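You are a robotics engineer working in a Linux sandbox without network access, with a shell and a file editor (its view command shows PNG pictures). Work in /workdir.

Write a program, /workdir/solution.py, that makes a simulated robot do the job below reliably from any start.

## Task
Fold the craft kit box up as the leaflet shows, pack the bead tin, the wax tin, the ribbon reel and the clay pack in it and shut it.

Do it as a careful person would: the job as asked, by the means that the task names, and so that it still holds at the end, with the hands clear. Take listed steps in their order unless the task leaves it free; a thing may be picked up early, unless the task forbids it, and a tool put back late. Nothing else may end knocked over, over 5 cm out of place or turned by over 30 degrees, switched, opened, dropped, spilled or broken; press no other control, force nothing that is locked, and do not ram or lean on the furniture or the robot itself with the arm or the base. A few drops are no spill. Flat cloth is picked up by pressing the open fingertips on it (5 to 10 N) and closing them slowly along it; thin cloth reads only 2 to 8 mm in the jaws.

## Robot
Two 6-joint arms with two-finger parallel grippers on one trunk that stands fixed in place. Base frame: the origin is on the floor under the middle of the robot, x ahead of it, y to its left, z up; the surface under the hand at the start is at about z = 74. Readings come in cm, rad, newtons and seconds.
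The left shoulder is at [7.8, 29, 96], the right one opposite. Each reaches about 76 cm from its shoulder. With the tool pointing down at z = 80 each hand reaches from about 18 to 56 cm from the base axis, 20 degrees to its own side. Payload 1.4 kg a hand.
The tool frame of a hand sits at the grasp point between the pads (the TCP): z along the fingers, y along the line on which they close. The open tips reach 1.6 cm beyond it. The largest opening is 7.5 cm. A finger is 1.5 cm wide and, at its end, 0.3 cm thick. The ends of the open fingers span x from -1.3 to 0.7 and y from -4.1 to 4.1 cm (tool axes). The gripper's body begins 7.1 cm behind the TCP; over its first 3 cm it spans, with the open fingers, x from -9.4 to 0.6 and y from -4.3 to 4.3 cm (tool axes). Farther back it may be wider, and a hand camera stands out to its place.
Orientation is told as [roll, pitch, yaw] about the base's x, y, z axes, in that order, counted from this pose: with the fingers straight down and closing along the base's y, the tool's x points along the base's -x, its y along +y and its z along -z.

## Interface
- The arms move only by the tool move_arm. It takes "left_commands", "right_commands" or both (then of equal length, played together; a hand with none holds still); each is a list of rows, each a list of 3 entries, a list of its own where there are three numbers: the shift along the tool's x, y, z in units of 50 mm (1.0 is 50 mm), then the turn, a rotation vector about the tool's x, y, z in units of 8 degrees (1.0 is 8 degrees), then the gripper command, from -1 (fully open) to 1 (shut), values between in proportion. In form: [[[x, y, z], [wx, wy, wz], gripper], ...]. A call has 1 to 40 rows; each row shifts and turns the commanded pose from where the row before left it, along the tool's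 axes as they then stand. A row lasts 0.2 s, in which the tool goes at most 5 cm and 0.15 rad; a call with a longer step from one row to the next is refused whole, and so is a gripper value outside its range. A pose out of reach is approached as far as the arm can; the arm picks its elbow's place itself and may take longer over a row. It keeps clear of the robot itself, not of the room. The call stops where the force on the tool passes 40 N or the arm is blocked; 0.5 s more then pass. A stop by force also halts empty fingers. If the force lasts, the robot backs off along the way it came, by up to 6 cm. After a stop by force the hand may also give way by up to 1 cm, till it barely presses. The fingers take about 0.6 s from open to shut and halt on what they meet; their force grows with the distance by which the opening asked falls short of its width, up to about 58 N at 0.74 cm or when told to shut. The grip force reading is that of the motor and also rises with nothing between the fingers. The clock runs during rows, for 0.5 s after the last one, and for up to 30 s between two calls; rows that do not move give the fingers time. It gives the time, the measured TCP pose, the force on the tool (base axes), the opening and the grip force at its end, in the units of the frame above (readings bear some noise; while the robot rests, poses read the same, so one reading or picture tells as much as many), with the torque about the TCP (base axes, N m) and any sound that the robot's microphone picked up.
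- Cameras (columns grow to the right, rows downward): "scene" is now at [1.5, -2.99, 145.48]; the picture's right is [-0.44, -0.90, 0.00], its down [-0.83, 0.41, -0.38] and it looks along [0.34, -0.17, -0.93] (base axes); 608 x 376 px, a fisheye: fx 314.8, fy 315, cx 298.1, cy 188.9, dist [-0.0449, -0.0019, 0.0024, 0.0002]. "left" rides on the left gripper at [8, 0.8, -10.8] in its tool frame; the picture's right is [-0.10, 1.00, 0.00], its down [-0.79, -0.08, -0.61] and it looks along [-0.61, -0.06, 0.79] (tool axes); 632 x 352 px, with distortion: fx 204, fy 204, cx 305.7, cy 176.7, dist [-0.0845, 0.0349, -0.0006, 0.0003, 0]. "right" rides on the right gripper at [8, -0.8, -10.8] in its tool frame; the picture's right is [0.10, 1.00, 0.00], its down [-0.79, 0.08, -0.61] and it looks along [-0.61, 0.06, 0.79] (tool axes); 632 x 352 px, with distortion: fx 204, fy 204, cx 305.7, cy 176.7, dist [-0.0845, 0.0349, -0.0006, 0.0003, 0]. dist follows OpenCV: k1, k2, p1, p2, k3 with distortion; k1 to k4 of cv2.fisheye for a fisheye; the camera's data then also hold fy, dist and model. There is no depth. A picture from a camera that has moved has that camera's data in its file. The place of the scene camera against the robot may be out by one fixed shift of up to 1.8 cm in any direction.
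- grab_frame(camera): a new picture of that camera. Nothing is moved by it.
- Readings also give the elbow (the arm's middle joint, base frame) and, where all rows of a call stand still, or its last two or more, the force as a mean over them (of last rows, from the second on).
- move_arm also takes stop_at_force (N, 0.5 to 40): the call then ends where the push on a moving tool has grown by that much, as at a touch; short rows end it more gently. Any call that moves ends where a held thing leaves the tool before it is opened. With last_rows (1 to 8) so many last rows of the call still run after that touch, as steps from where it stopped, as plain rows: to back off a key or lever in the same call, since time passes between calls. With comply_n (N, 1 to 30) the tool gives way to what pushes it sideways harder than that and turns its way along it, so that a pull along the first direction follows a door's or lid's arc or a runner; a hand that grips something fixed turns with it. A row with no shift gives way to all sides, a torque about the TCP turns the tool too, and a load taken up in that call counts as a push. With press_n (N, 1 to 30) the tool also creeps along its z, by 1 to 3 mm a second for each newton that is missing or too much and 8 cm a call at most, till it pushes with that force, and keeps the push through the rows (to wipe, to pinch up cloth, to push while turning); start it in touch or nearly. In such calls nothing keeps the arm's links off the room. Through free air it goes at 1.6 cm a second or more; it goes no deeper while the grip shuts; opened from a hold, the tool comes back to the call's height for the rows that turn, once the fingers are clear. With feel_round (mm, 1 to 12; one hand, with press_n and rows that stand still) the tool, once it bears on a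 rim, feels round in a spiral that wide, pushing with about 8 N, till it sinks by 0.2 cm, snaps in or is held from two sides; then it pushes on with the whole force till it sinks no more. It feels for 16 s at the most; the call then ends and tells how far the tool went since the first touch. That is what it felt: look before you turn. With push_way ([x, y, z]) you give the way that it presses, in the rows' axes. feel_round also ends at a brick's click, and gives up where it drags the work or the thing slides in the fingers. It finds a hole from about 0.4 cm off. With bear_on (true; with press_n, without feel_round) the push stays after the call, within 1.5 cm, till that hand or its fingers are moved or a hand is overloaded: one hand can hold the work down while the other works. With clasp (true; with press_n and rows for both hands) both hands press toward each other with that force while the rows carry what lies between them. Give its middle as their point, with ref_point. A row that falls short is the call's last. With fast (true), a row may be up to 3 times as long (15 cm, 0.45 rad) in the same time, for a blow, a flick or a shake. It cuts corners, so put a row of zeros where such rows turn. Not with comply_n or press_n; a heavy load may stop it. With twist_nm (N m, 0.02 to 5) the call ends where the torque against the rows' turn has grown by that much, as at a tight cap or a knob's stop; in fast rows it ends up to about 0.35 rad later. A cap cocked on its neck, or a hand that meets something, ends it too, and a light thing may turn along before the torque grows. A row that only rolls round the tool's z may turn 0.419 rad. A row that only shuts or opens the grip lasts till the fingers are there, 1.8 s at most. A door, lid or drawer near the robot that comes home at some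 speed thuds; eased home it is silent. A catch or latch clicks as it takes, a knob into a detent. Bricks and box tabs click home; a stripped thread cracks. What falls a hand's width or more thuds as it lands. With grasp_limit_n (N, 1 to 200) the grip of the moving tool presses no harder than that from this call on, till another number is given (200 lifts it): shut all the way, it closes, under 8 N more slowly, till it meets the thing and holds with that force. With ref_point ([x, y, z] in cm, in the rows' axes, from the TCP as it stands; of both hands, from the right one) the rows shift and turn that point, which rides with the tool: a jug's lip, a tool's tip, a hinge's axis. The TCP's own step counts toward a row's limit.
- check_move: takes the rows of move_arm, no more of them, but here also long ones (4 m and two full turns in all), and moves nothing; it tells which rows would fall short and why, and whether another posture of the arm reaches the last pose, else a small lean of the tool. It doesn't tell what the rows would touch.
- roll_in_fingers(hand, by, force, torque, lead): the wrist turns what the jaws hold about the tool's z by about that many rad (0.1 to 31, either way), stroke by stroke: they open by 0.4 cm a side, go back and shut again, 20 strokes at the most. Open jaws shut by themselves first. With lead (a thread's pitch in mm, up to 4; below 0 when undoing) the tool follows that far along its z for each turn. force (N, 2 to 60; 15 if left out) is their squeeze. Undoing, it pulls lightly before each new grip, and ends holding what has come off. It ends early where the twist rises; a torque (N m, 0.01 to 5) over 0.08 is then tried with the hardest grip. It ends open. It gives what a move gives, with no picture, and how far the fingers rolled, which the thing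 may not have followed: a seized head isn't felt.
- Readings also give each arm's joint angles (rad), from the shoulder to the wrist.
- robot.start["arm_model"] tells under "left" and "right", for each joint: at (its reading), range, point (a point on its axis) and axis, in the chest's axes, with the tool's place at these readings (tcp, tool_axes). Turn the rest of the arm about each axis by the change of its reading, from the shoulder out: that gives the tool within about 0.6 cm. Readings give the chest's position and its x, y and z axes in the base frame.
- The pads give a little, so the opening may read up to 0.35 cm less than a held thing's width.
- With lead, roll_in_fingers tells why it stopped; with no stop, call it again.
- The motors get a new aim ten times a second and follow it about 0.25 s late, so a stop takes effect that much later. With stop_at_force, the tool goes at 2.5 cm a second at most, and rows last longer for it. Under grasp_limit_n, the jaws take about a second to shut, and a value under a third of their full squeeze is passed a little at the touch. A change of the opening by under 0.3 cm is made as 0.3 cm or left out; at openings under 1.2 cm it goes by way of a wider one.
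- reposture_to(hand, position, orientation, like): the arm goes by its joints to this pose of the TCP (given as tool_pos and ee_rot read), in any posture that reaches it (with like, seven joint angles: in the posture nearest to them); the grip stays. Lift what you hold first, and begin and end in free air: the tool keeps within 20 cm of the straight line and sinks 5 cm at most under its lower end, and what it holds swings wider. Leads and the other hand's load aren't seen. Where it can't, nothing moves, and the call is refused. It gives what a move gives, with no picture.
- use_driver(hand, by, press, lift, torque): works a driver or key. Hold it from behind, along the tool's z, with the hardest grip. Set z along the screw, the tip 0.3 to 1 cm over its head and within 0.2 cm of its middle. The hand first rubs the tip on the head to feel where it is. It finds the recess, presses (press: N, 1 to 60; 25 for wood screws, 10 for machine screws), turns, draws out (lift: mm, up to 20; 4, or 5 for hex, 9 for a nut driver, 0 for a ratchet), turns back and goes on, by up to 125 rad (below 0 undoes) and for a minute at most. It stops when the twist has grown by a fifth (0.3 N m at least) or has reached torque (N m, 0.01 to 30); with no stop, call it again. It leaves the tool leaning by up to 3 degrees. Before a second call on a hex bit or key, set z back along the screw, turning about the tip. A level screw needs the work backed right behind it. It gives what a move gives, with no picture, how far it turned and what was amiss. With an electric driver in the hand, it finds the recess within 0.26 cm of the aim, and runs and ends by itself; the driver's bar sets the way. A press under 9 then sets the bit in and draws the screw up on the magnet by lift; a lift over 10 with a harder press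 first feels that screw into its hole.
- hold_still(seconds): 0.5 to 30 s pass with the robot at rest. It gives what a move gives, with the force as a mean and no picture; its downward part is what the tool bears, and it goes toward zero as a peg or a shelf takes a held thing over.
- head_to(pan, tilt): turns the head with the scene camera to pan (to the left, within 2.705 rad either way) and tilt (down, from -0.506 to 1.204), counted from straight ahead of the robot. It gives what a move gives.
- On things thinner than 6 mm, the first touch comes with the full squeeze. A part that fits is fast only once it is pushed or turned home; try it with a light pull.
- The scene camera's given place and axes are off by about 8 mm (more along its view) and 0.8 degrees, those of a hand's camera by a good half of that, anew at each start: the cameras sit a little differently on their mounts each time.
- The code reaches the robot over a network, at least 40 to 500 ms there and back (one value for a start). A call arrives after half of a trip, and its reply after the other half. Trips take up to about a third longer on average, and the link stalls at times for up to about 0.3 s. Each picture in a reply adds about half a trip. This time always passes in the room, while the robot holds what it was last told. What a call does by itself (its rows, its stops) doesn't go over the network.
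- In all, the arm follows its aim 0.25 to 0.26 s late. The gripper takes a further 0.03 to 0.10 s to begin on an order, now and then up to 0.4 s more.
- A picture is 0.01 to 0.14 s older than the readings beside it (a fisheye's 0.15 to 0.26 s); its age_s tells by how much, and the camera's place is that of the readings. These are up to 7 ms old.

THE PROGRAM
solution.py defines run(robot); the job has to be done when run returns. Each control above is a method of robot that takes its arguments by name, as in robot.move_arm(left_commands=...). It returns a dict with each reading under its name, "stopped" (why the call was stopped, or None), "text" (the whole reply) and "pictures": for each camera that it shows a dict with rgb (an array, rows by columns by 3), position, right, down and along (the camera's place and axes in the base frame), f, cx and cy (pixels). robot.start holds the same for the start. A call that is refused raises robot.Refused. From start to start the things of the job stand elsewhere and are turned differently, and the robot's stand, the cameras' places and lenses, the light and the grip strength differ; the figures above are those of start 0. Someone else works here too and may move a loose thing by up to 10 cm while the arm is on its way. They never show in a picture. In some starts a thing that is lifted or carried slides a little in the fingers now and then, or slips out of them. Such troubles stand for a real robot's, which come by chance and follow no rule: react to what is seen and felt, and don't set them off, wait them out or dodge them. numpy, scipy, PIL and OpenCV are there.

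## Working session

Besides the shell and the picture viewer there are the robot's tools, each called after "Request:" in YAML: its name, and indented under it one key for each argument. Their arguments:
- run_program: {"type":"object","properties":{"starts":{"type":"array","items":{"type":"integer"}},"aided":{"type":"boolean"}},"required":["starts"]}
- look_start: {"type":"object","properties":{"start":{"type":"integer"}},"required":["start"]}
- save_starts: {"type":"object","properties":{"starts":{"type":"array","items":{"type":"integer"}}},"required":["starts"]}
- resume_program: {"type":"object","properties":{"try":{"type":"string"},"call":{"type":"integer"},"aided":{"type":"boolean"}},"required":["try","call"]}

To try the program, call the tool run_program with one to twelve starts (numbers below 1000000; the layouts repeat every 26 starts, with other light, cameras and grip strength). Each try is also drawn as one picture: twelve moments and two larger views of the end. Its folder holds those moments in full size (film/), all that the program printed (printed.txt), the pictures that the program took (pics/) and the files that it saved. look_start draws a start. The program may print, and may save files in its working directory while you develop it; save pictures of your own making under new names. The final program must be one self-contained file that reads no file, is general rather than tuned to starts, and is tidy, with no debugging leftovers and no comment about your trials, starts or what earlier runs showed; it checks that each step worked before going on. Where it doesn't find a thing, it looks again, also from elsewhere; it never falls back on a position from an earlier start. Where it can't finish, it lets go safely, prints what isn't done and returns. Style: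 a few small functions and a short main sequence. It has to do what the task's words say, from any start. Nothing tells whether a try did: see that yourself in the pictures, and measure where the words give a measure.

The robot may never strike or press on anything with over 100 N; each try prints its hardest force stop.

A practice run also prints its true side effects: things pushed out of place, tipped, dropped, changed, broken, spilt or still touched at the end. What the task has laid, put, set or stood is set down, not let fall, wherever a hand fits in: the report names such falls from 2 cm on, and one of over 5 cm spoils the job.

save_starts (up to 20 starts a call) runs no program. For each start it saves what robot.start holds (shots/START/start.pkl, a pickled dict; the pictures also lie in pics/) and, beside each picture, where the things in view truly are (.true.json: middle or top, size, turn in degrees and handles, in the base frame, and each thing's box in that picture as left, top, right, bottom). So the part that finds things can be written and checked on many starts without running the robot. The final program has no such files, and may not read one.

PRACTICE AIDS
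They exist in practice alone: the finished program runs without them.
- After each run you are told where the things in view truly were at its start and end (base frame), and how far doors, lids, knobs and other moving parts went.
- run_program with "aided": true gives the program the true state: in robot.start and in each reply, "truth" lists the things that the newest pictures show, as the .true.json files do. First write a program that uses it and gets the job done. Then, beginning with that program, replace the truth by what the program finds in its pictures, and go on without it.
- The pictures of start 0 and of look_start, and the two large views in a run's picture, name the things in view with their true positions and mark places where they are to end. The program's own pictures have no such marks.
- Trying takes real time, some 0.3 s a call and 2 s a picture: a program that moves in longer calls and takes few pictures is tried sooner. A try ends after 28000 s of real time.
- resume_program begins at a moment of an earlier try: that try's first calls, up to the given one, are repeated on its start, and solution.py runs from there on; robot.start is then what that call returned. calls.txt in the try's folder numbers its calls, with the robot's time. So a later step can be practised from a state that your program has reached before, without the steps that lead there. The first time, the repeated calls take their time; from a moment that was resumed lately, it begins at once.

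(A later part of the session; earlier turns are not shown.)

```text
truly, at the start (base frame, cm): craft kit box middle [33.1, 12.2, 74.1], turned -91.0 degrees; bead tin middle [41.2, -22.7, 75.3], turned -39.0 degrees; craft kit box inside top [33.3, 12.2, 74.3], turned -91.0 degrees; wax tin middle [48.7, -28.7, 75.3], turned -39.0 degrees; ribbon reel middle [47.2, -15.2, 75.3], turned -39.0 degrees; clay pack middle [54.7, -21.2, 75.3], turned -39.0 degrees; craft kit box front wall middle [23.0, 12.3, 74.1], turned to -0.0 degrees (shut 90.0, open 0.0); craft kit box wall top middle [20.3, 12.4, 74.1], turned to -0.0 degrees (shut 90.0, open 0.0); craft kit box right front ear middle [22.7, 1.3, 74.1], turned to -0.0 degrees (shut 90.0, open 0.0); craft kit box inner wall middle [17.6, 12.4, 74.1], turned to 0.0 degrees (shut 90.0, open 0.0); craft kit box right side middle [32.9, 1.1, 74.1], turned to 0.0 degrees (shut 90.0, open 0.0); craft kit box left front ear middle [23.0, 23.4, 74.1], turned to -0.0 degrees (shut 90.0, open 0.0); craft kit box left side middle [33.2, 23.3, 74.1], turned to 0.0 degrees (shut 90.0, open 0.0); craft kit box back wall middle [43.2, 12.1, 74.1], turned to -0.0 degrees (shut 90.0, open 0.0); craft kit box right back ear middle [43.0, 1.0, 74.1], turned to 0.0 degrees (shut 90.0, open 0.0); craft kit box left back ear middle [43.3, 23.1, 74.1], turned to 0.0 degrees (shut 90.0, open 0.0)
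truly, at the end (base frame, cm): craft kit box middle [33.8, 2.4, 74.1], turned 5.0 degrees; craft kit box inside top [33.8, 2.5, 74.3], turned 5.0 degrees; craft kit box back wall middle [33.1, 10.1, 76.6], turned to 87.5 degrees (shut 90.0, open 0.0); craft kit box left back ear middle [27.2, 9.1, 76.6], turned to 89.4 degrees (shut 90.0, open 0.0); craft kit box wall top middle [34.5, -5.0, 79.0], turned to 81.4 degrees (shut 90.0, open 0.0); craft kit box lid middle [33.7, 3.1, 78.8], turned to 94.0 degrees (shut 90.0, open 0.0); supplies tray middle [48.0, -21.9, 74.5], turned -39.0 degrees; craft kit box front wall middle [34.5, -5.3, 76.6], turned to 89.5 degrees (shut 90.0, open 0.0); craft kit box inner wall middle [34.4, -4.6, 76.7], turned to 97.7 degrees (shut 90.0, open 0.0); craft kit box left lid wing middle [25.8, 2.1, 76.9], turned to 95.5 degrees (shut 90.0, open 0.0); craft kit box lid flap middle [34.4, -4.1, 76.6], turned to 85.7 degrees (shut 90.0, open 0.0); craft kit box left side middle [25.2, 1.6, 76.6], turned to 89.7 degrees (shut 90.0, open 0.0); craft kit box right side middle [42.4, 3.2, 76.6], turned to 89.7 degrees (shut 90.0, open 0.0); box folding leaflet middle [56.7, 48.1, 87.3], turned -89.0 degrees
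truly, parts that move: craft kit box front wall turns from 90 (shut) to 0 (open) degrees: -0 at the start, -0 to 90.8 on the way, 89.5 at the end; craft kit box wall top turns from 90 (shut) to 0 (open) degrees: -0 at the start, -0 to 94.3 on the way, 81.4 at the end; craft kit box right front ear turns from 90 (shut) to 0 (open) degrees: -0 at the start, -15.8 to 164.7 on the way, 89.6 at the end; craft kit box inner wall turns from 90 (shut) to 0 (open) degrees: 0 at the start, 0 to 103.9 on the way, 97.7 at the end; craft kit box right side turns from 90 (shut) to 0 (open) degrees: 0 at the start, 0 to 142.6 on the way, 89.7 at the end; craft kit box left front ear turns from 90 (shut) to 0 (open) degrees: -0 at the start, -15.6 to 157 on the way, 89.6 at the end; craft kit box left side turns from 90 (shut) to 0 (open) degrees: 0 at the start, 0 to 143.6 on the way, 89.7 at the end; craft kit box back wall turns from 90 (shut) to 0 (open) degrees: -0 at the start, -0.9 to 90.5 on the way, 87.5 at the end

start 41: the program ran to its end; ended at 1608 s after 710 calls; force stops 0; side effects: none; picture: runs/065_start41/film.png
truly, at the start (base frame, cm): craft kit box middle [39.3, 17.2, 74.1], turned -61.0 degrees; bead tin middle [55.4, -5.6, 75.3], turned -44.0 degrees; craft kit box inside top [39.4, 17.2, 74.3], turned -61.0 degrees; wax tin middle [62.3, -12.4, 75.3], turned -44.0 degrees; ribbon reel middle [62.1, 1.2, 75.3], turned -44.0 degrees; clay pack middle [69.0, -5.5, 75.3], turned -44.0 degrees; craft kit box right front ear middle [35.6, 2.6, 74.1], turned to -0.0 degrees (shut 90.0, open 0.0); craft kit box front wall middle [30.4, 12.3, 74.1], turned to -0.0 degrees (shut 90.0, open 0.0); craft kit box wall top middle [28.0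, 11.0, 74.1], turned to -0.0 degrees (shut 90.0, open 0.0); craft kit box inner wall middle [25.6, 9.8, 74.1], turned to 0.0 degrees (shut 90.0, open 0.0); craft kit box left front ear middle [25.0, 22.0, 74.1], turned to -0.0 degrees (shut 90.0, open 0.0); craft kit box left side middle [34.0, 26.9, 74.1], turned to 0.0 degrees (shut 90.0, open 0.0); craft kit box right side middle [44.6, 7.4, 74.1], turned to 0.0 degrees (shut 90.0, open 0.0); craft kit box back wall middle [48.1, 22.0, 74.1], turned to -0.0 degrees (shut 90.0, open 0.0); craft kit box left back ear middle [42.8, 31.7, 74.1], turned to 0.0 degrees (shut 90.0, open 0.0); craft kit box right back ear middle [53.3, 12.3, 74.1], turned to 0.0 degrees (shut 90.0, open 0.0)
truly, at the end (base frame, cm): craft kit box middle [41.0, 16.5, 74.1], turned 153.0 degrees; craft kit box right lid wing middle [33.7, 19.8, 77.7], turned to 96.4 degrees (shut 90.0, open 0.0); craft kit box right side middle [33.2, 20.4, 76.6], turned to 89.1 degrees (shut 90.0, open 0.0); craft kit box wall top middle [44.3, 23.0, 79.0], turned to 88.1 degrees (shut 90.0, open 0.0); craft kit box lid middle [40.6, 15.8, 79.5], turned to 88.4 degrees (shut 90.0, open 0.0); craft kit box lid flap middle [43.9, 22.3, 78.1], turned to 90.1 degrees (shut 90.0, open 0.0); craft kit box front wall middle [44.4, 23.3, 76.6], turned to 89.4 degrees (shut 90.0, open 0.0); craft kit box back wall middle [37.5, 9.5, 76.6], turned to 87.0 degrees (shut 90.0, open 0.0); craft kit box left side middle [48.7, 12.6, 76.6], turned to 89.4 degrees (shut 90.0, open 0.0); box folding leaflet middle [19.4, 58.3, 87.3], turned -41.0 degrees
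truly, parts that move: craft kit box right front ear turns from 90 (shut) to 0 (open) degrees: -0 at the start, -18.1 to 163.5 on the way, 89.6 at the end; craft kit box front wall turns from 90 (shut) to 0 (open) degrees: -0 at the start, -0 to 91.7 on the way, 89.4 at the end; craft kit box wall top turns from 90 (shut) to 0 (open) degrees: -0 at the start, -0.1 to 97.3 on the way, 88.1 at the end; craft kit box inner wall turns from 90 (shut) to 0 (open) degrees: 0 at the start, -1.8 to 107.3 on the way, 91.1 at the end; craft kit box left front ear turns from 90 (shut) to 0 (open) degrees: -0 at the start, -17 to 169.7 on the way, 89.6 at the end; craft kit box left side turns from 90 (shut) to 0 (open) degrees: 0 at the start, 0 to 143.6 on the way, 89.4 at the end; craft kit box right side turns from 90 (shut) to 0 (open) degrees: 0 at the start, 0 to 143.5 on the way, 89.1 at the end; craft kit box back wall turns from 90 (shut) to 0 (open) degrees: -0 at the start, -0.2 to 90.5 on the way, 87 at the end

start 42: the program ran to its end; ended at 1608 s after 693 calls; force stops 1, the hardest at 40 N; side effects: none; picture: runs/065_start42/film.png
truly, at the start (base frame, cm): craft kit box middle [36.6, 17.3, 74.1], turned -123.0 degrees; bead tin middle [53.8, -19.4, 75.3], turned 140.0 degrees; craft kit box inside top [36.8, 17.2, 74.3], turned -123.0 degrees; wax tin middle [46.4, -13.2, 75.3], turned 140.0 degrees; ribbon reel middle [47.6, -26.8, 75.3], turned 140.0 degrees; clay pack middle [40.2, -20.6, 75.3], turned 140.0 degrees; craft kit box right side middle [30.7, 8.0, 74.1], turned to 0.0 degrees (shut 90.0, open 0.0); craft kit box right front ear middle [22.0, 13.5, 74.1], turned to -0.0 degrees (shut 90.0, open 0.0); craft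 kit box right back ear middle [39.1, 2.6, 74.1], turned to 0.0 degrees (shut 90.0, open 0.0); craft kit box front wall middle [28.1, 22.8, 74.1], turned to -0.0 degrees (shut 90.0, open 0.0); craft kit box wall top middle [25.8, 24.2, 74.1], turned to -0.0 degrees (shut 90.0, open 0.0); craft kit box inner wall middle [23.5, 25.7, 74.1], turned to 0.0 degrees (shut 90.0, open 0.0); supplies tray middle [47.0, -20.0, 74.5], turned 140.0 degrees; craft kit box back wall middle [45.1, 11.9, 74.1], turned to -0.0 degrees (shut 90.0, open 0.0); craft kit box right lid wing middle [48.0, -1.9, 74.1], turned to 0.0 degrees (shut 90.0, open 0.0); craft kit box left side middle [42.6, 26.6, 74.1], turned to 0.0 degrees (shut 90.0, open 0.0)
truly, at the end (base frame, cm): craft kit box right lid wing middle [32.1, 13.0, 78.2], turned to 98.2 degrees (shut 90.0, open 0.0); craft kit box wall top middle [42.2, 17.2, 79.0], turned to 80.9 degrees (shut 90.0, open 0.0); craft kit box lid flap middle [41.9, 16.3, 79.1], turned to 91.5 degrees (shut 90.0, open 0.0); craft kit box right side middle [31.4, 13.5, 76.6], turned to 88.6 degrees (shut 90.0, open 0.0); craft kit box front wall middle [42.4, 17.5, 76.6], turned to 89.5 degrees (shut 90.0, open 0.0); craft kit box inner wall middle [42.1, 16.8, 76.7], turned to 98.1 degrees (shut 90.0, open 0.0); craft kit box lid middle [39.2, 9.5, 80.0], turned to 84.9 degrees (shut 90.0, open 0.0); supplies tray middle [47.0, -20.0, 74.5], turned 140.0 degrees; craft kit box back wall middle [36.7, 3.1, 76.6], turned to 86.7 degrees (shut 90.0, open 0.0); craft kit box left side middle [47.6, 7.2, 76.6], turned to 89.5 degrees (shut 90.0, open 0.0); box folding leaflet middle [55.2, 59.1, 87.3], turned -85.0 degrees
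truly, parts that move: craft kit box right side turns from 90 (shut) to 0 (open) degrees: 0 at the start, 0 to 146.3 on the way, 88.6 at the end; craft kit box right front ear turns from 90 (shut) to 0 (open) degrees: -0 at the start, -21.4 to 163.9 on the way, 89.9 at the end; craft kit box right back ear turns from 90 (shut) to 0 (open) degrees: 0 at the start, -21.6 to 159.4 on the way, 89.5 at the end; craft kit box front wall turns from 90 (shut) to 0 (open) degrees: -0 at the start, -0 to 91.3 on the way, 89.5 at the end; craft kit box wall top turns from 90 (shut) to 0 (open) degrees: -0 at the start, -0 to 86.4 on the way, 80.9 at the end; craft kit box inner wall turns from 90 (shut) to 0 (open) degrees: 0 at the start, 0 to 109.1 on the way, 98.1 at the end; craft kit box back wall turns from 90 (shut) to 0 (open) degrees: -0 at the start, -1 to 90.5 on the way, 86.7 at the end; craft kit box right lid wing turns from 90 (shut) to 0 (open) degrees: 0 at the start, 0 to 154.9 on the way, 98.2 at the end

start 47: the program ran to its end; ended at 1642 s after 688 calls; force stops 2, the hardest at 40 N; side effects: none; picture: runs/065_start47/film.png
truly, at the start (base frame, cm): craft kit box middle [42.5, 20.7, 74.1], turned -52.0 degrees; bead tin middle [57.6, 2.5, 75.3], turned -137.0 degrees; craft kit box inside top [42.6, 20.8, 74.3], turned -52.0 degrees; wax tin middle [50.5, -4.0, 75.3], turned -137.0 degrees; ribbon reel middle [64.0, -4.6, 75.3], turned -137.0 degrees; clay pack middle [57.0, -11.1, 75.3], turned -137.0 degrees; craft kit box front wall middle [34.6, 14.4, 74.1], turned to -0.0 degrees (shut 90.0, open 0.0); craft kit box left side middle [35.7, 29.4, 74.1], turned to 0.0 degrees (shut 90.0, open 0.0); craft kit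 box wall top middle [32.4, 12.8, 74.1], turned to -0.0 degrees (shut 90.0, open 0.0); craft kit box left front ear middle [27.6, 23.0, 74.1], turned to -0.0 degrees (shut 90.0, open 0.0); craft kit box inner wall middle [30.3, 11.1, 74.1], turned to 0.0 degrees (shut 90.0, open 0.0); craft kit box back wall middle [50.4, 26.9, 74.1], turned to -0.0 degrees (shut 90.0, open 0.0); craft kit box right side middle [49.3, 12.0, 74.1], turned to 0.0 degrees (shut 90.0, open 0.0); craft kit box right front ear middle [41.3, 5.7, 74.1], turned to -0.0 degrees (shut 90.0, open 0.0); craft kit box left back ear middle [43.6, 35.5, 74.1], turned to 0.0 degrees (shut 90.0, open 0.0); craft kit box right back ear middle [57.2, 18.2, 74.1], turned to 0.0 degrees (shut 90.0, open 0.0)
truly, at the end (base frame, cm): craft kit box middle [37.9, 15.1, 74.1], turned -61.0 degrees; bead tin middle [57.6, 2.4, 75.3], turned -138.0 degrees; craft kit box inside top [38.0, 15.2, 74.3], turned -61.0 degrees; wax tin middle [35.8, 19.4, 75.2], turned -131.0 degrees; ribbon reel middle [64.1, -4.6, 75.3], turned -138.0 degrees; clay pack middle [36.8, 9.4, 75.2], turned -54.0 degrees; craft kit box left side middle [33.7, 22.6, 76.6], turned to 90.9 degrees (shut 90.0, open 0.0); craft kit box left back ear middle [41.6, 23.9, 76.5], turned to 86.1 degrees (shut 90.0, open 0.0); craft kit box wall top middle [31.5, 11.5, 79.0], turned to 89.0 degrees (shut 90.0, open 0.0); craft kit box left lid wing middle [49.8, 31.1, 80.7], turned to 90.3 degrees (shut 90.0, open 0.0); craft kit box inner wall middle [31.8, 11.7, 76.6], turned to 90.2 degrees (shut 90.0, open 0.0); craft kit box front wall middle [31.2, 11.3, 76.6], turned to 89.4 degrees (shut 90.0, open 0.0); craft kit box back wall middle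 [46.5, 19.9, 75.1], turned to 24.1 degrees (shut 90.0, open 0.0); craft kit box lid middle [54.2, 24.1, 78.9], turned to -1.4 degrees (shut 90.0, open 0.0); craft kit box right back ear middle [47.4, 13.5, 76.6], turned to 85.7 degrees (shut 90.0, open 0.0); craft kit box right side middle [42.1, 7.5, 76.6], turned to 89.5 degrees (shut 90.0, open 0.0)
truly, parts that move: craft kit box front wall turns from 90 (shut) to 0 (open) degrees: -0 at the start, -0 to 91.1 on the way, 89.4 at the end; craft kit box left side turns from 90 (shut) to 0 (open) degrees: 0 at the start, 0 to 146.9 on the way, 90.9 at the end; craft kit box wall top turns from 90 (shut) to 0 (open) degrees: -0 at the start, -0 to 93.4 on the way, 89 at the end; craft kit box left front ear turns from 90 (shut) to 0 (open) degrees: -0 at the start, -23.5 to 158.3 on the way, 89.6 at the end; craft kit box inner wall turns from 90 (shut) to 0 (open) degrees: 0 at the start, 0 to 105.4 on the way, 90.2 at the end; craft kit box back wall turns from 90 (shut) to 0 (open) degrees: -0 at the start, -1 to 40.1 on the way, 24.1 at the end; craft kit box right side turns from 90 (shut) to 0 (open) degrees: 0 at the start, 0 to 143 on the way, 89.5 at the end; craft kit box right front ear turns from 90 (shut) to 0 (open) degrees: -0 at the start, -15.8 to 164.8 on the way, 89.6 at the end

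start 48: the program ran to its end; ended at 1355 s after 637 calls; force stops 0; side effects: none; picture: runs/065_start48/film.png
truly, at the start (base frame, cm): craft kit box middle [33.2, 11.0, 74.1], turned -85.0 degrees; bead tin middle [41.5, -21.8, 75.3], turned -50.0 degrees; craft kit box inside top [33.4, 11.0, 74.3], turned -85.0 degrees; wax tin middle [47.6, -29.1, 75.3], turned -50.0 degrees; ribbon reel middle [48.8, -15.6, 75.3], turned -50.0 degrees; clay pack middle [55.0, -23.0, 75.3], turned -50.0 degrees; craft kit box right front ear middle [23.9, -0.8, 74.1], turned to -0.0 degrees (shut 90.0, open 0.0); craft kit box front wall middle [23.2, 10.2, 74.1], turned to -0.0 degrees (shut 90.0, open 0.0); craft kit box wall top middle [20.4, 10.0, 74.1], turned to -0.0 degrees (shut 90.0, open 0.0); craft kit box right side middle [34.1, 0.0, 74.1], turned to 0.0 degrees (shut 90.0, open 0.0); craft kit box inner wall middle [17.8, 9.8, 74.1], turned to 0.0 degrees (shut 90.0, open 0.0); craft kit box left front ear middle [22.1, 21.2, 74.1], turned to -0.0 degrees (shut 90.0, open 0.0); craft kit box right back ear middle [44.1, 0.8, 74.1], turned to 0.0 degrees (shut 90.0, open 0.0); craft kit box back wall middle [43.3, 11.8, 74.1], turned to -0.0 degrees (shut 90.0, open 0.0); craft kit box left side middle [32.3, 22.1, 74.1], turned to 0.0 degrees (shut 90.0, open 0.0); craft kit box left back ear middle [42.3, 22.8, 74.1], turned to 0.0 degrees (shut 90.0, open 0.0)
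truly, at the end (base frame, cm): craft kit box inside top [37.4, -1.4, 74.3], turned 23.0 degrees; craft kit box wall top middle [40.4, -8.3, 79.0], turned to 85.3 degrees (shut 90.0, open 0.0); craft kit box back wall middle [34.4, 5.6, 76.6], turned to 87.5 degrees (shut 90.0, open 0.0); craft kit box front wall middle [40.5, -8.6, 76.6], turned to 89.4 degrees (shut 90.0, open 0.0); craft kit box left side middle [29.5, -5.0, 76.6], turned to 89.7 degrees (shut 90.0, open 0.0); craft kit box inner wall middle [40.2, -8.0, 76.6], turned to 93.8 degrees (shut 90.0, open 0.0); supplies tray middle [48.2, -22.4, 74.5], turned -50.0 degrees; craft kit box left lid wing middle [29.8, -4.3, 76.8], turned to 92.7 degrees (shut 90.0, open 0.0); craft kit box lid flap middle [40.1, -7.5, 76.3], turned to 84.6 degrees (shut 90.0, open 0.0); craft kit box lid middle [37.2, -0.9, 78.6], turned to 95.0 degrees (shut 90.0, open 0.0); craft kit box right side middle [45.4, 1.9, 76.6], turned to 89.7 degrees (shut 90.0, open 0.0); box folding leaflet middle [55.7, 49.9, 87.3], turned -96.0 degrees
truly, parts that move: craft kit box right front ear turns from 90 (shut) to 0 (open) degrees: -0 at the start, -18.3 to 163.5 on the way, 89.6 at the end; craft kit box front wall turns from 90 (shut) to 0 (open) degrees: -0 at the start, -0 to 90.6 on the way, 89.4 at the end; craft kit box wall top turns from 90 (shut) to 0 (open) degrees: -0 at the start, -0 to 94.1 on the way, 85.3 at the end; craft kit box right side turns from 90 (shut) to 0 (open) degrees: 0 at the start, 0 to 143.8 on the way, 89.7 at the end; craft kit box inner wall turns from 90 (shut) to 0 (open) degrees: 0 at the start, 0 to 117.5 on the way, 93.8 at the end; craft kit box left front ear turns from 90 (shut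) to 0 (open) degrees: -0 at the start, -13.6 to 157.5 on the way, 89.6 at the end; craft kit box right back ear turns from 90 (shut) to 0 (open) degrees: 0 at the start, -18.3 to 168.8 on the way, 90.1 at the end; craft kit box back wall turns from 90 (shut) to 0 (open) degrees: -0 at the start, -0.8 to 90.5 on the way, 87.5 at the end

start 26: the program ran to its end; ended at 1199 s after 590 calls; force stops 0; side effects: none; picture: runs/065_start26/film.png
truly, at the start (base frame, cm): craft kit box middle [37.7, 16.9, 74.1], turned -98.0 degrees; bead tin middle [58.1, -12.1, 75.3], turned 171.0 degrees; craft kit box inside top [37.9, 16.8, 74.3], turned -98.0 degrees; wax tin middle [48.6, -10.6, 75.3], turned 171.0 degrees; ribbon reel middle [56.5, -21.6, 75.3], turned 171.0 degrees; clay pack middle [47.1, -20.0, 75.3], turned 171.0 degrees; craft kit box right front ear middle [26.0, 7.3, 74.1], turned to -0.0 degrees (shut 90.0, open 0.0); craft kit box right side middle [36.2, 5.9, 74.1], turned to 0.0 degrees (shut 90.0, open 0.0); craft kit box front wall middle [27.7, 18.3, 74.1], turned to -0.0 degrees (shut 90.0, open 0.0); craft kit box wall top middle [25.0, 18.6, 74.1], turned to -0.0 degrees (shut 90.0, open 0.0); craft kit box inner wall middle [22.3, 19.0, 74.1], turned to -0.0 degrees (shut 90.0, open 0.0); craft kit box right back ear middle [46.1, 4.5, 74.1], turned to 0.0 degrees (shut 90.0, open 0.0); craft kit box back wall middle [47.7, 15.5, 74.1], turned to -0.0 degrees (shut 90.0, open 0.0); craft kit box left front ear middle [29.1, 29.2, 74.1], turned to -0.0 degrees (shut 90.0, open 0.0); craft kit box left side middle [39.2, 27.8, 74.1], turned to 0.0 degrees (shut 90.0, open 0.0); craft kit box left back ear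 middle [49.2, 26.4, 74.1], turned to 0.0 degrees (shut 90.0, open 0.0)
truly, at the end (base frame, cm): craft kit box inside top [34.7, 4.6, 74.3], turned -1.0 degrees; craft kit box back wall middle [34.9, 12.2, 76.6], turned to 87.4 degrees (shut 90.0, open 0.0); craft kit box lid middle [34.7, 5.2, 78.9], turned to 93.1 degrees (shut 90.0, open 0.0); craft kit box left lid wing middle [26.6, 5.1, 77.0], turned to 93.8 degrees (shut 90.0, open 0.0); craft kit box left side middle [26.0, 4.7, 76.6], turned to 89.7 degrees (shut 90.0, open 0.0); craft kit box wall top middle [34.5, -2.9, 79.0], turned to 81.0 degrees (shut 90.0, open 0.0); craft kit box front wall middle [34.5, -3.2, 76.6], turned to 89.5 degrees (shut 90.0, open 0.0); craft kit box inner wall middle [34.5, -2.5, 76.7], turned to 98.1 degrees (shut 90.0, open 0.0); craft kit box lid flap middle [34.5, -2.1, 76.8], turned to 86.5 degrees (shut 90.0, open 0.0); craft kit box right side middle [43.3, 4.2, 76.6], turned to 89.7 degrees (shut 90.0, open 0.0); supplies tray middle [52.6, -16.1, 74.5], turned 171.0 degrees; box folding leaflet middle [52.1, 62.2, 87.3], turned -91.0 degrees
truly, parts that move: craft kit box right front ear turns from 90 (shut) to 0 (open) degrees: -0 at the start, -16.4 to 162.6 on the way, 89.7 at the end; craft kit box right side turns from 90 (shut) to 0 (open) degrees: 0 at the start, 0 to 142.9 on the way, 89.7 at the end; craft kit box front wall turns from 90 (shut) to 0 (open) degrees: -0 at the start, -0 to 90.8 on the way, 89.5 at the end; craft kit box wall top turns from 90 (shut) to 0 (open) degrees: -0 at the start, -0.1 to 96.9 on the way, 81 at the end; craft kit box inner wall turns from 90 (shut) to 0 (open) degrees: -0 at the start, -0 to 109.8 on the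 way, 98.1 at the end; craft kit box right back ear turns from 90 (shut) to 0 (open) degrees: 0 at the start, -16.4 to 161.5 on the way, 89.3 at the end; craft kit box back wall turns from 90 (shut) to 0 (open) degrees: -0 at the start, -0.9 to 90.5 on the way, 87.4 at the end; craft kit box left front ear turns from 90 (shut) to 0 (open) degrees: -0 at the start, -19.4 to 164.3 on the way, 89.6 at the end

start 27: the program ran to its end; ended at 1390 s after 619 calls; force stops 1, the hardest at 40 N; side effects: none; picture: runs/065_start27/film.png
truly, at the start (base frame, cm): craft kit box middle [33.3, 11.1, 74.1], turned -47.0 degrees; bead tin middle [58.0, -7.2, 75.3], turned 36.0 degrees; craft kit box inside top [33.4, 11.2, 74.3], turned -47.0 degrees; wax tin middle [65.7, -1.6, 75.3], turned 36.0 degrees; ribbon reel middle [52.3, 0.5, 75.3], turned 36.0 degrees; clay pack middle [60.0, 6.2, 75.3], turned 36.0 degrees; craft kit box back wall middle [40.6, 18.0, 74.1], turned to -0.0 degrees (shut 90.0, open 0.0); craft kit box left back ear middle [33.1, 26.0, 74.1], turned to 0.0 degrees (shut 90.0, open 0.0); craft kit box lid middle [47.6, 24.5, 74.1], turned to -0.0 degrees (shut 90.0, open 0.0); craft kit box left side middle [25.7, 19.2, 74.1], turned to 0.0 degrees (shut 90.0, open 0.0); craft kit box left lid wing middle [41.0, 32.0, 74.1], turned to 0.0 degrees (shut 90.0, open 0.0); craft kit box right back ear middle [48.1, 9.8, 74.1], turned to 0.0 degrees (shut 90.0, open 0.0); craft kit box right side middle [40.8, 3.0, 74.1], turned to 0.0 degrees (shut 90.0, open 0.0); craft kit box right front ear middle [33.3, -4.0, 74.1], turned to -0.0 degrees (shut 90.0, open 0.0); craft kit box right lid wing middle [54.7, 17.3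, 74.1], turned to 0.0 degrees (shut 90.0, open 0.0); craft kit box front wall middle [25.9, 4.2, 74.1], turned to -0.0 degrees (shut 90.0, open 0.0)
truly, at the end (base frame, cm): craft kit box middle [36.3, 14.7, 74.1], turned 159.0 degrees; craft kit box wall top middle [38.9, 21.5, 79.0], turned to 89.5 degrees (shut 90.0, open 0.0); craft kit box right side middle [28.2, 17.8, 76.6], turned to 89.7 degrees (shut 90.0, open 0.0); craft kit box right lid wing middle [28.5, 17.1, 76.8], turned to 90.8 degrees (shut 90.0, open 0.0); craft kit box front wall middle [39.0, 21.9, 76.6], turned to 89.4 degrees (shut 90.0, open 0.0); craft kit box inner wall middle [38.8, 21.2, 76.6], turned to 89.6 degrees (shut 90.0, open 0.0); craft kit box lid middle [36.0, 14.0, 78.6], turned to 95.1 degrees (shut 90.0, open 0.0); craft kit box lid flap middle [38.6, 20.8, 76.3], turned to 84.6 degrees (shut 90.0, open 0.0); craft kit box right back ear middle [28.1, 9.9, 76.6], turned to 89.4 degrees (shut 90.0, open 0.0); craft kit box back wall middle [33.5, 7.4, 76.6], turned to 87.5 degrees (shut 90.0, open 0.0); craft kit box left side middle [44.4, 11.6, 76.6], turned to 89.8 degrees (shut 90.0, open 0.0); box folding leaflet middle [19.6, 59.0, 87.3], turned -47.0 degrees
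truly, parts that move: craft kit box back wall turns from 90 (shut) to 0 (open) degrees: -0 at the start, -0.4 to 90.5 on the way, 87.5 at the end; craft kit box left back ear turns from 90 (shut) to 0 (open) degrees: 0 at the start, -20.6 to 169.2 on the way, 89.5 at the end; craft kit box lid turns from 90 (shut) to 0 (open) degrees: -0 at the start, -3 to 95.1 on the way, 95.1 at the end; craft kit box left side turns from 90 (shut) to 0 (open) degrees: 0 at the start, 0 to 145.8 on the way, 89.8 at the end; craft kit box left lid wing turns from 90 (shut) to 0 (open) degrees: 0 at the start, 0 to 152 on the way, 93 at the end; craft kit box right back ear turns from 90 (shut) to 0 (open) degrees: 0 at the start, -19.3 to 167.7 on the way, 89.4 at the end; craft kit box right side turns from 90 (shut) to 0 (open) degrees: 0 at the start, 0 to 143.9 on the way, 89.7 at the end; craft kit box right front ear turns from 90 (shut) to 0 (open) degrees: -0 at the start, -19.3 to 170 on the way, 89.6 at the end

start 40: the program ran to its end; ended at 1359 s after 652 calls; force stops 2, the hardest at 40 N; side effects: none; picture: runs/065_start40/film.png
truly, at the start (base frame, cm): craft kit box middle [34.9, 7.7, 74.1], turned -21.0 degrees; bead tin middle [60.6, 5.2, 75.3], turned -122.0 degrees; craft kit box inside top [34.9, 7.8, 74.3], turned -21.0 degrees; wax tin middle [55.5, -2.9, 75.3], turned -122.0 degrees; ribbon reel middle [68.7, 0.1, 75.3], turned -122.0 degrees; clay pack middle [63.6, -8.0, 75.3], turned -122.0 degrees; craft kit box inner wall middle [29.4, -6.8, 74.1], turned to -0.0 degrees (shut 90.0, open 0.0); craft kit box wall top middle [30.3, -4.3, 74.1], turned to -0.0 degrees (shut 90.0, open 0.0); craft kit box front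 wall middle [31.3, -1.8, 74.1], turned to -0.0 degrees (shut 90.0, open 0.0); craft kit box right front ear middle [41.6, -5.8, 74.1], turned to -0.0 degrees (shut 90.0, open 0.0); craft kit box left side middle [24.5, 11.6, 74.1], turned to 0.0 degrees (shut 90.0, open 0.0); craft kit box left front ear middle [20.9, 2.0, 74.1], turned to -0.0 degrees (shut 90.0, open 0.0); craft kit box left back ear middle [28.1, 20.9, 74.1], turned to 0.0 degrees (shut 90.0, open 0.0); craft kit box right side middle [45.2, 3.8, 74.1], turned to 0.0 degrees (shut 90.0, open 0.0); craft kit box back wall middle [38.4, 17.1, 74.1], turned to -0.0 degrees (shut 90.0, open 0.0); craft kit box left lid wing middle [32.5, 29.9, 74.1], turned to 0.0 degrees (shut 90.0, open 0.0)
truly, at the end (base frame, cm): craft kit box middle [34.7, 7.9, 74.1], turned -17.0 degrees; craft kit box inside top [34.8, 8.0, 74.3], turned -17.0 degrees; craft kit box left back ear middle [31.3, 16.7, 76.6], turned to 89.4 degrees (shut 90.0, open 0.0); craft kit box back wall middle [37.1, 15.3, 76.6], turned to 87.5 degrees (shut 90.0, open 0.0); craft kit box left lid wing middle [27.3, 10.7, 76.8], turned to 96.4 degrees (shut 90.0, open 0.0); craft kit box left side middle [26.5, 10.5, 76.6], turned to 89.7 degrees (shut 90.0, open 0.0); craft kit box lid middle [34.9, 8.5, 78.7], turned to 94.7 degrees (shut 90.0, open 0.0); craft kit box wall top middle [32.5, 0.9, 79.0], turned to 87.9 degrees (shut 90.0, open 0.0); craft kit box left front ear middle [27.1, 2.6, 76.6], turned to 89.6 degrees (shut 90.0, open 0.0); craft kit box right side middle [43.0, 5.3, 76.6], turned to 89.7 degrees (shut 90.0, open 0.0); craft kit box lid flap middle [32.8, 1.7, 76.4], turned to 85.0 degrees (shut 90.0, open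 0.0); craft kit box inner wall middle [32.6, 1.2, 76.6], turned to 91.3 degrees (shut 90.0, open 0.0); craft kit box front wall middle [32.4, 0.5, 76.6], turned to 89.4 degrees (shut 90.0, open 0.0); box folding leaflet middle [15.2, 59.5, 87.3], turned -42.0 degrees
truly, parts that move: craft kit box inner wall turns from 90 (shut) to 0 (open) degrees: -0 at the start, -0 to 106.5 on the way, 91.3 at the end; craft kit box wall top turns from 90 (shut) to 0 (open) degrees: -0 at the start, -0 to 97.6 on the way, 87.9 at the end; craft kit box front wall turns from 90 (shut) to 0 (open) degrees: -0 at the start, -0 to 90.6 on the way, 89.4 at the end; craft kit box right front ear turns from 90 (shut) to 0 (open) degrees: -0 at the start, -18.9 to 160.3 on the way, 89.6 at the end; craft kit box left side turns from 90 (shut) to 0 (open) degrees: 0 at the start, 0 to 141.6 on the way, 89.7 at the end; craft kit box left front ear turns from 90 (shut) to 0 (open) degrees: -0 at the start, -12.9 to 166.3 on the way, 89.6 at the end; craft kit box left back ear turns from 90 (shut) to 0 (open) degrees: 0 at the start, -12.9 to 170.8 on the way, 89.4 at the end; craft kit box right side turns from 90 (shut) to 0 (open) degrees: 0 at the start, 0 to 144.3 on the way, 89.7 at the end

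start 50: the program ran to its end; ended at 1202 s after 552 calls; force stops 0; side effects: none; picture: runs/065_start50/film.png
truly, at the start (base frame, cm): craft kit box middle [40.4, 20.2, 74.1], turned -105.0 degrees; bead tin middle [45.9, -11.0, 75.3], turned 173.0 degrees; craft kit box inside top [40.6, 20.2, 74.3], turned -105.0 degrees; wax tin middle [36.4, -9.9, 75.3], turned 173.0 degrees; ribbon reel middle [44.8, -20.5, 75.3], turned 173.0 degrees; clay pack middle [35.3, -19.4, 75.3], turned 173.0 degrees; craft kit box right front ear middle [27.7, 12.2, 74.1], turned to -0.0 degrees (shut 90.0, open 0.0); craft kit box right side middle [37.6, 9.5, 74.1], turned to 0.0 degrees (shut 90.0, open 0.0); supplies tray middle [40.6, -15.2, 74.5], turned 173.0 degrees; craft kit box front wall middle [30.7, 22.8, 74.1], turned to -0.0 degrees (shut 90.0, open 0.0); craft kit box wall top middle [28.1, 23.5, 74.1], turned to -0.0 degrees (shut 90.0, open 0.0); craft kit box inner wall middle [25.5, 24.2, 74.1], turned to 0.0 degrees (shut 90.0, open 0.0); craft kit box right back ear middle [47.3, 6.9, 74.1], turned to 0.0 degrees (shut 90.0, open 0.0); craft kit box back wall middle [50.2, 17.6, 74.1], turned to -0.0 degrees (shut 90.0, open 0.0); craft kit box left front ear middle [33.4, 33.5, 74.1], turned to -0.0 degrees (shut 90.0, open 0.0); craft kit box left side middle [43.3, 30.9, 74.1], turned to 0.0 degrees (shut 90.0, open 0.0)
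truly, at the end (base frame, cm): craft kit box wall top middle [34.8, 19.8, 79.0], turned to 84.5 degrees (shut 90.0, open 0.0); craft kit box lid flap middle [34.9, 19.0, 78.1], turned to 90.0 degrees (shut 90.0, open 0.0); craft kit box front wall middle [34.8, 20.2, 76.6], turned to 89.4 degrees (shut 90.0, open 0.0); craft kit box inner wall middle [34.9, 19.5, 76.7], turned to 94.7 degrees (shut 90.0, open 0.0); craft kit box lid middle [35.8, 11.8, 79.5], turned to 88.4 degrees (shut 90.0, open 0.0); craft kit box right lid wing middle [27.8, 11.2, 77.7], turned to 94.9 degrees (shut 90.0, open 0.0); craft kit box right side middle [27.1, 11.4, 76.6], turned to 88.9 degrees (shut 90.0, open 0.0); craft kit box left side middle [44.4, 13.6, 76.6], turned to 89.0 degrees (shut 90.0, open 0.0); supplies tray middle [40.4, -11.9, 74.5], turned 163.0 degrees; craft kit box back wall middle [36.7, 4.8, 76.6], turned to 87.0 degrees (shut 90.0, open 0.0)
truly, parts that move: craft kit box right front ear turns from 90 (shut) to 0 (open) degrees: -0 at the start, -20.3 to 161.3 on the way, 89.6 at the end; craft kit box right side turns from 90 (shut) to 0 (open) degrees: 0 at the start, 0 to 145.3 on the way, 88.9 at the end; craft kit box front wall turns from 90 (shut) to 0 (open) degrees: -0 at the start, -0 to 90.7 on the way, 89.4 at the end; craft kit box wall top turns from 90 (shut) to 0 (open) degrees: -0 at the start, -0 to 93.2 on the way, 84.5 at the end; craft kit box inner wall turns from 90 (shut) to 0 (open) degrees: 0 at the start, 0 to 104.7 on the way, 94.7 at the end; craft kit box right back ear turns from 90 (shut) to 0 (open) degrees: 0 at the start, -20.4 to 168.2 on the way, 89.3 at the end; craft kit box back wall turns from 90 (shut) to 0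 (open) degrees: -0 at the start, -1.2 to 90.5 on the way, 87 at the end; craft kit box left front ear turns from 90 (shut) to 0 (open) degrees: -0 at the start, -20.9 to 159.8 on the way, 89.6 at the end
```

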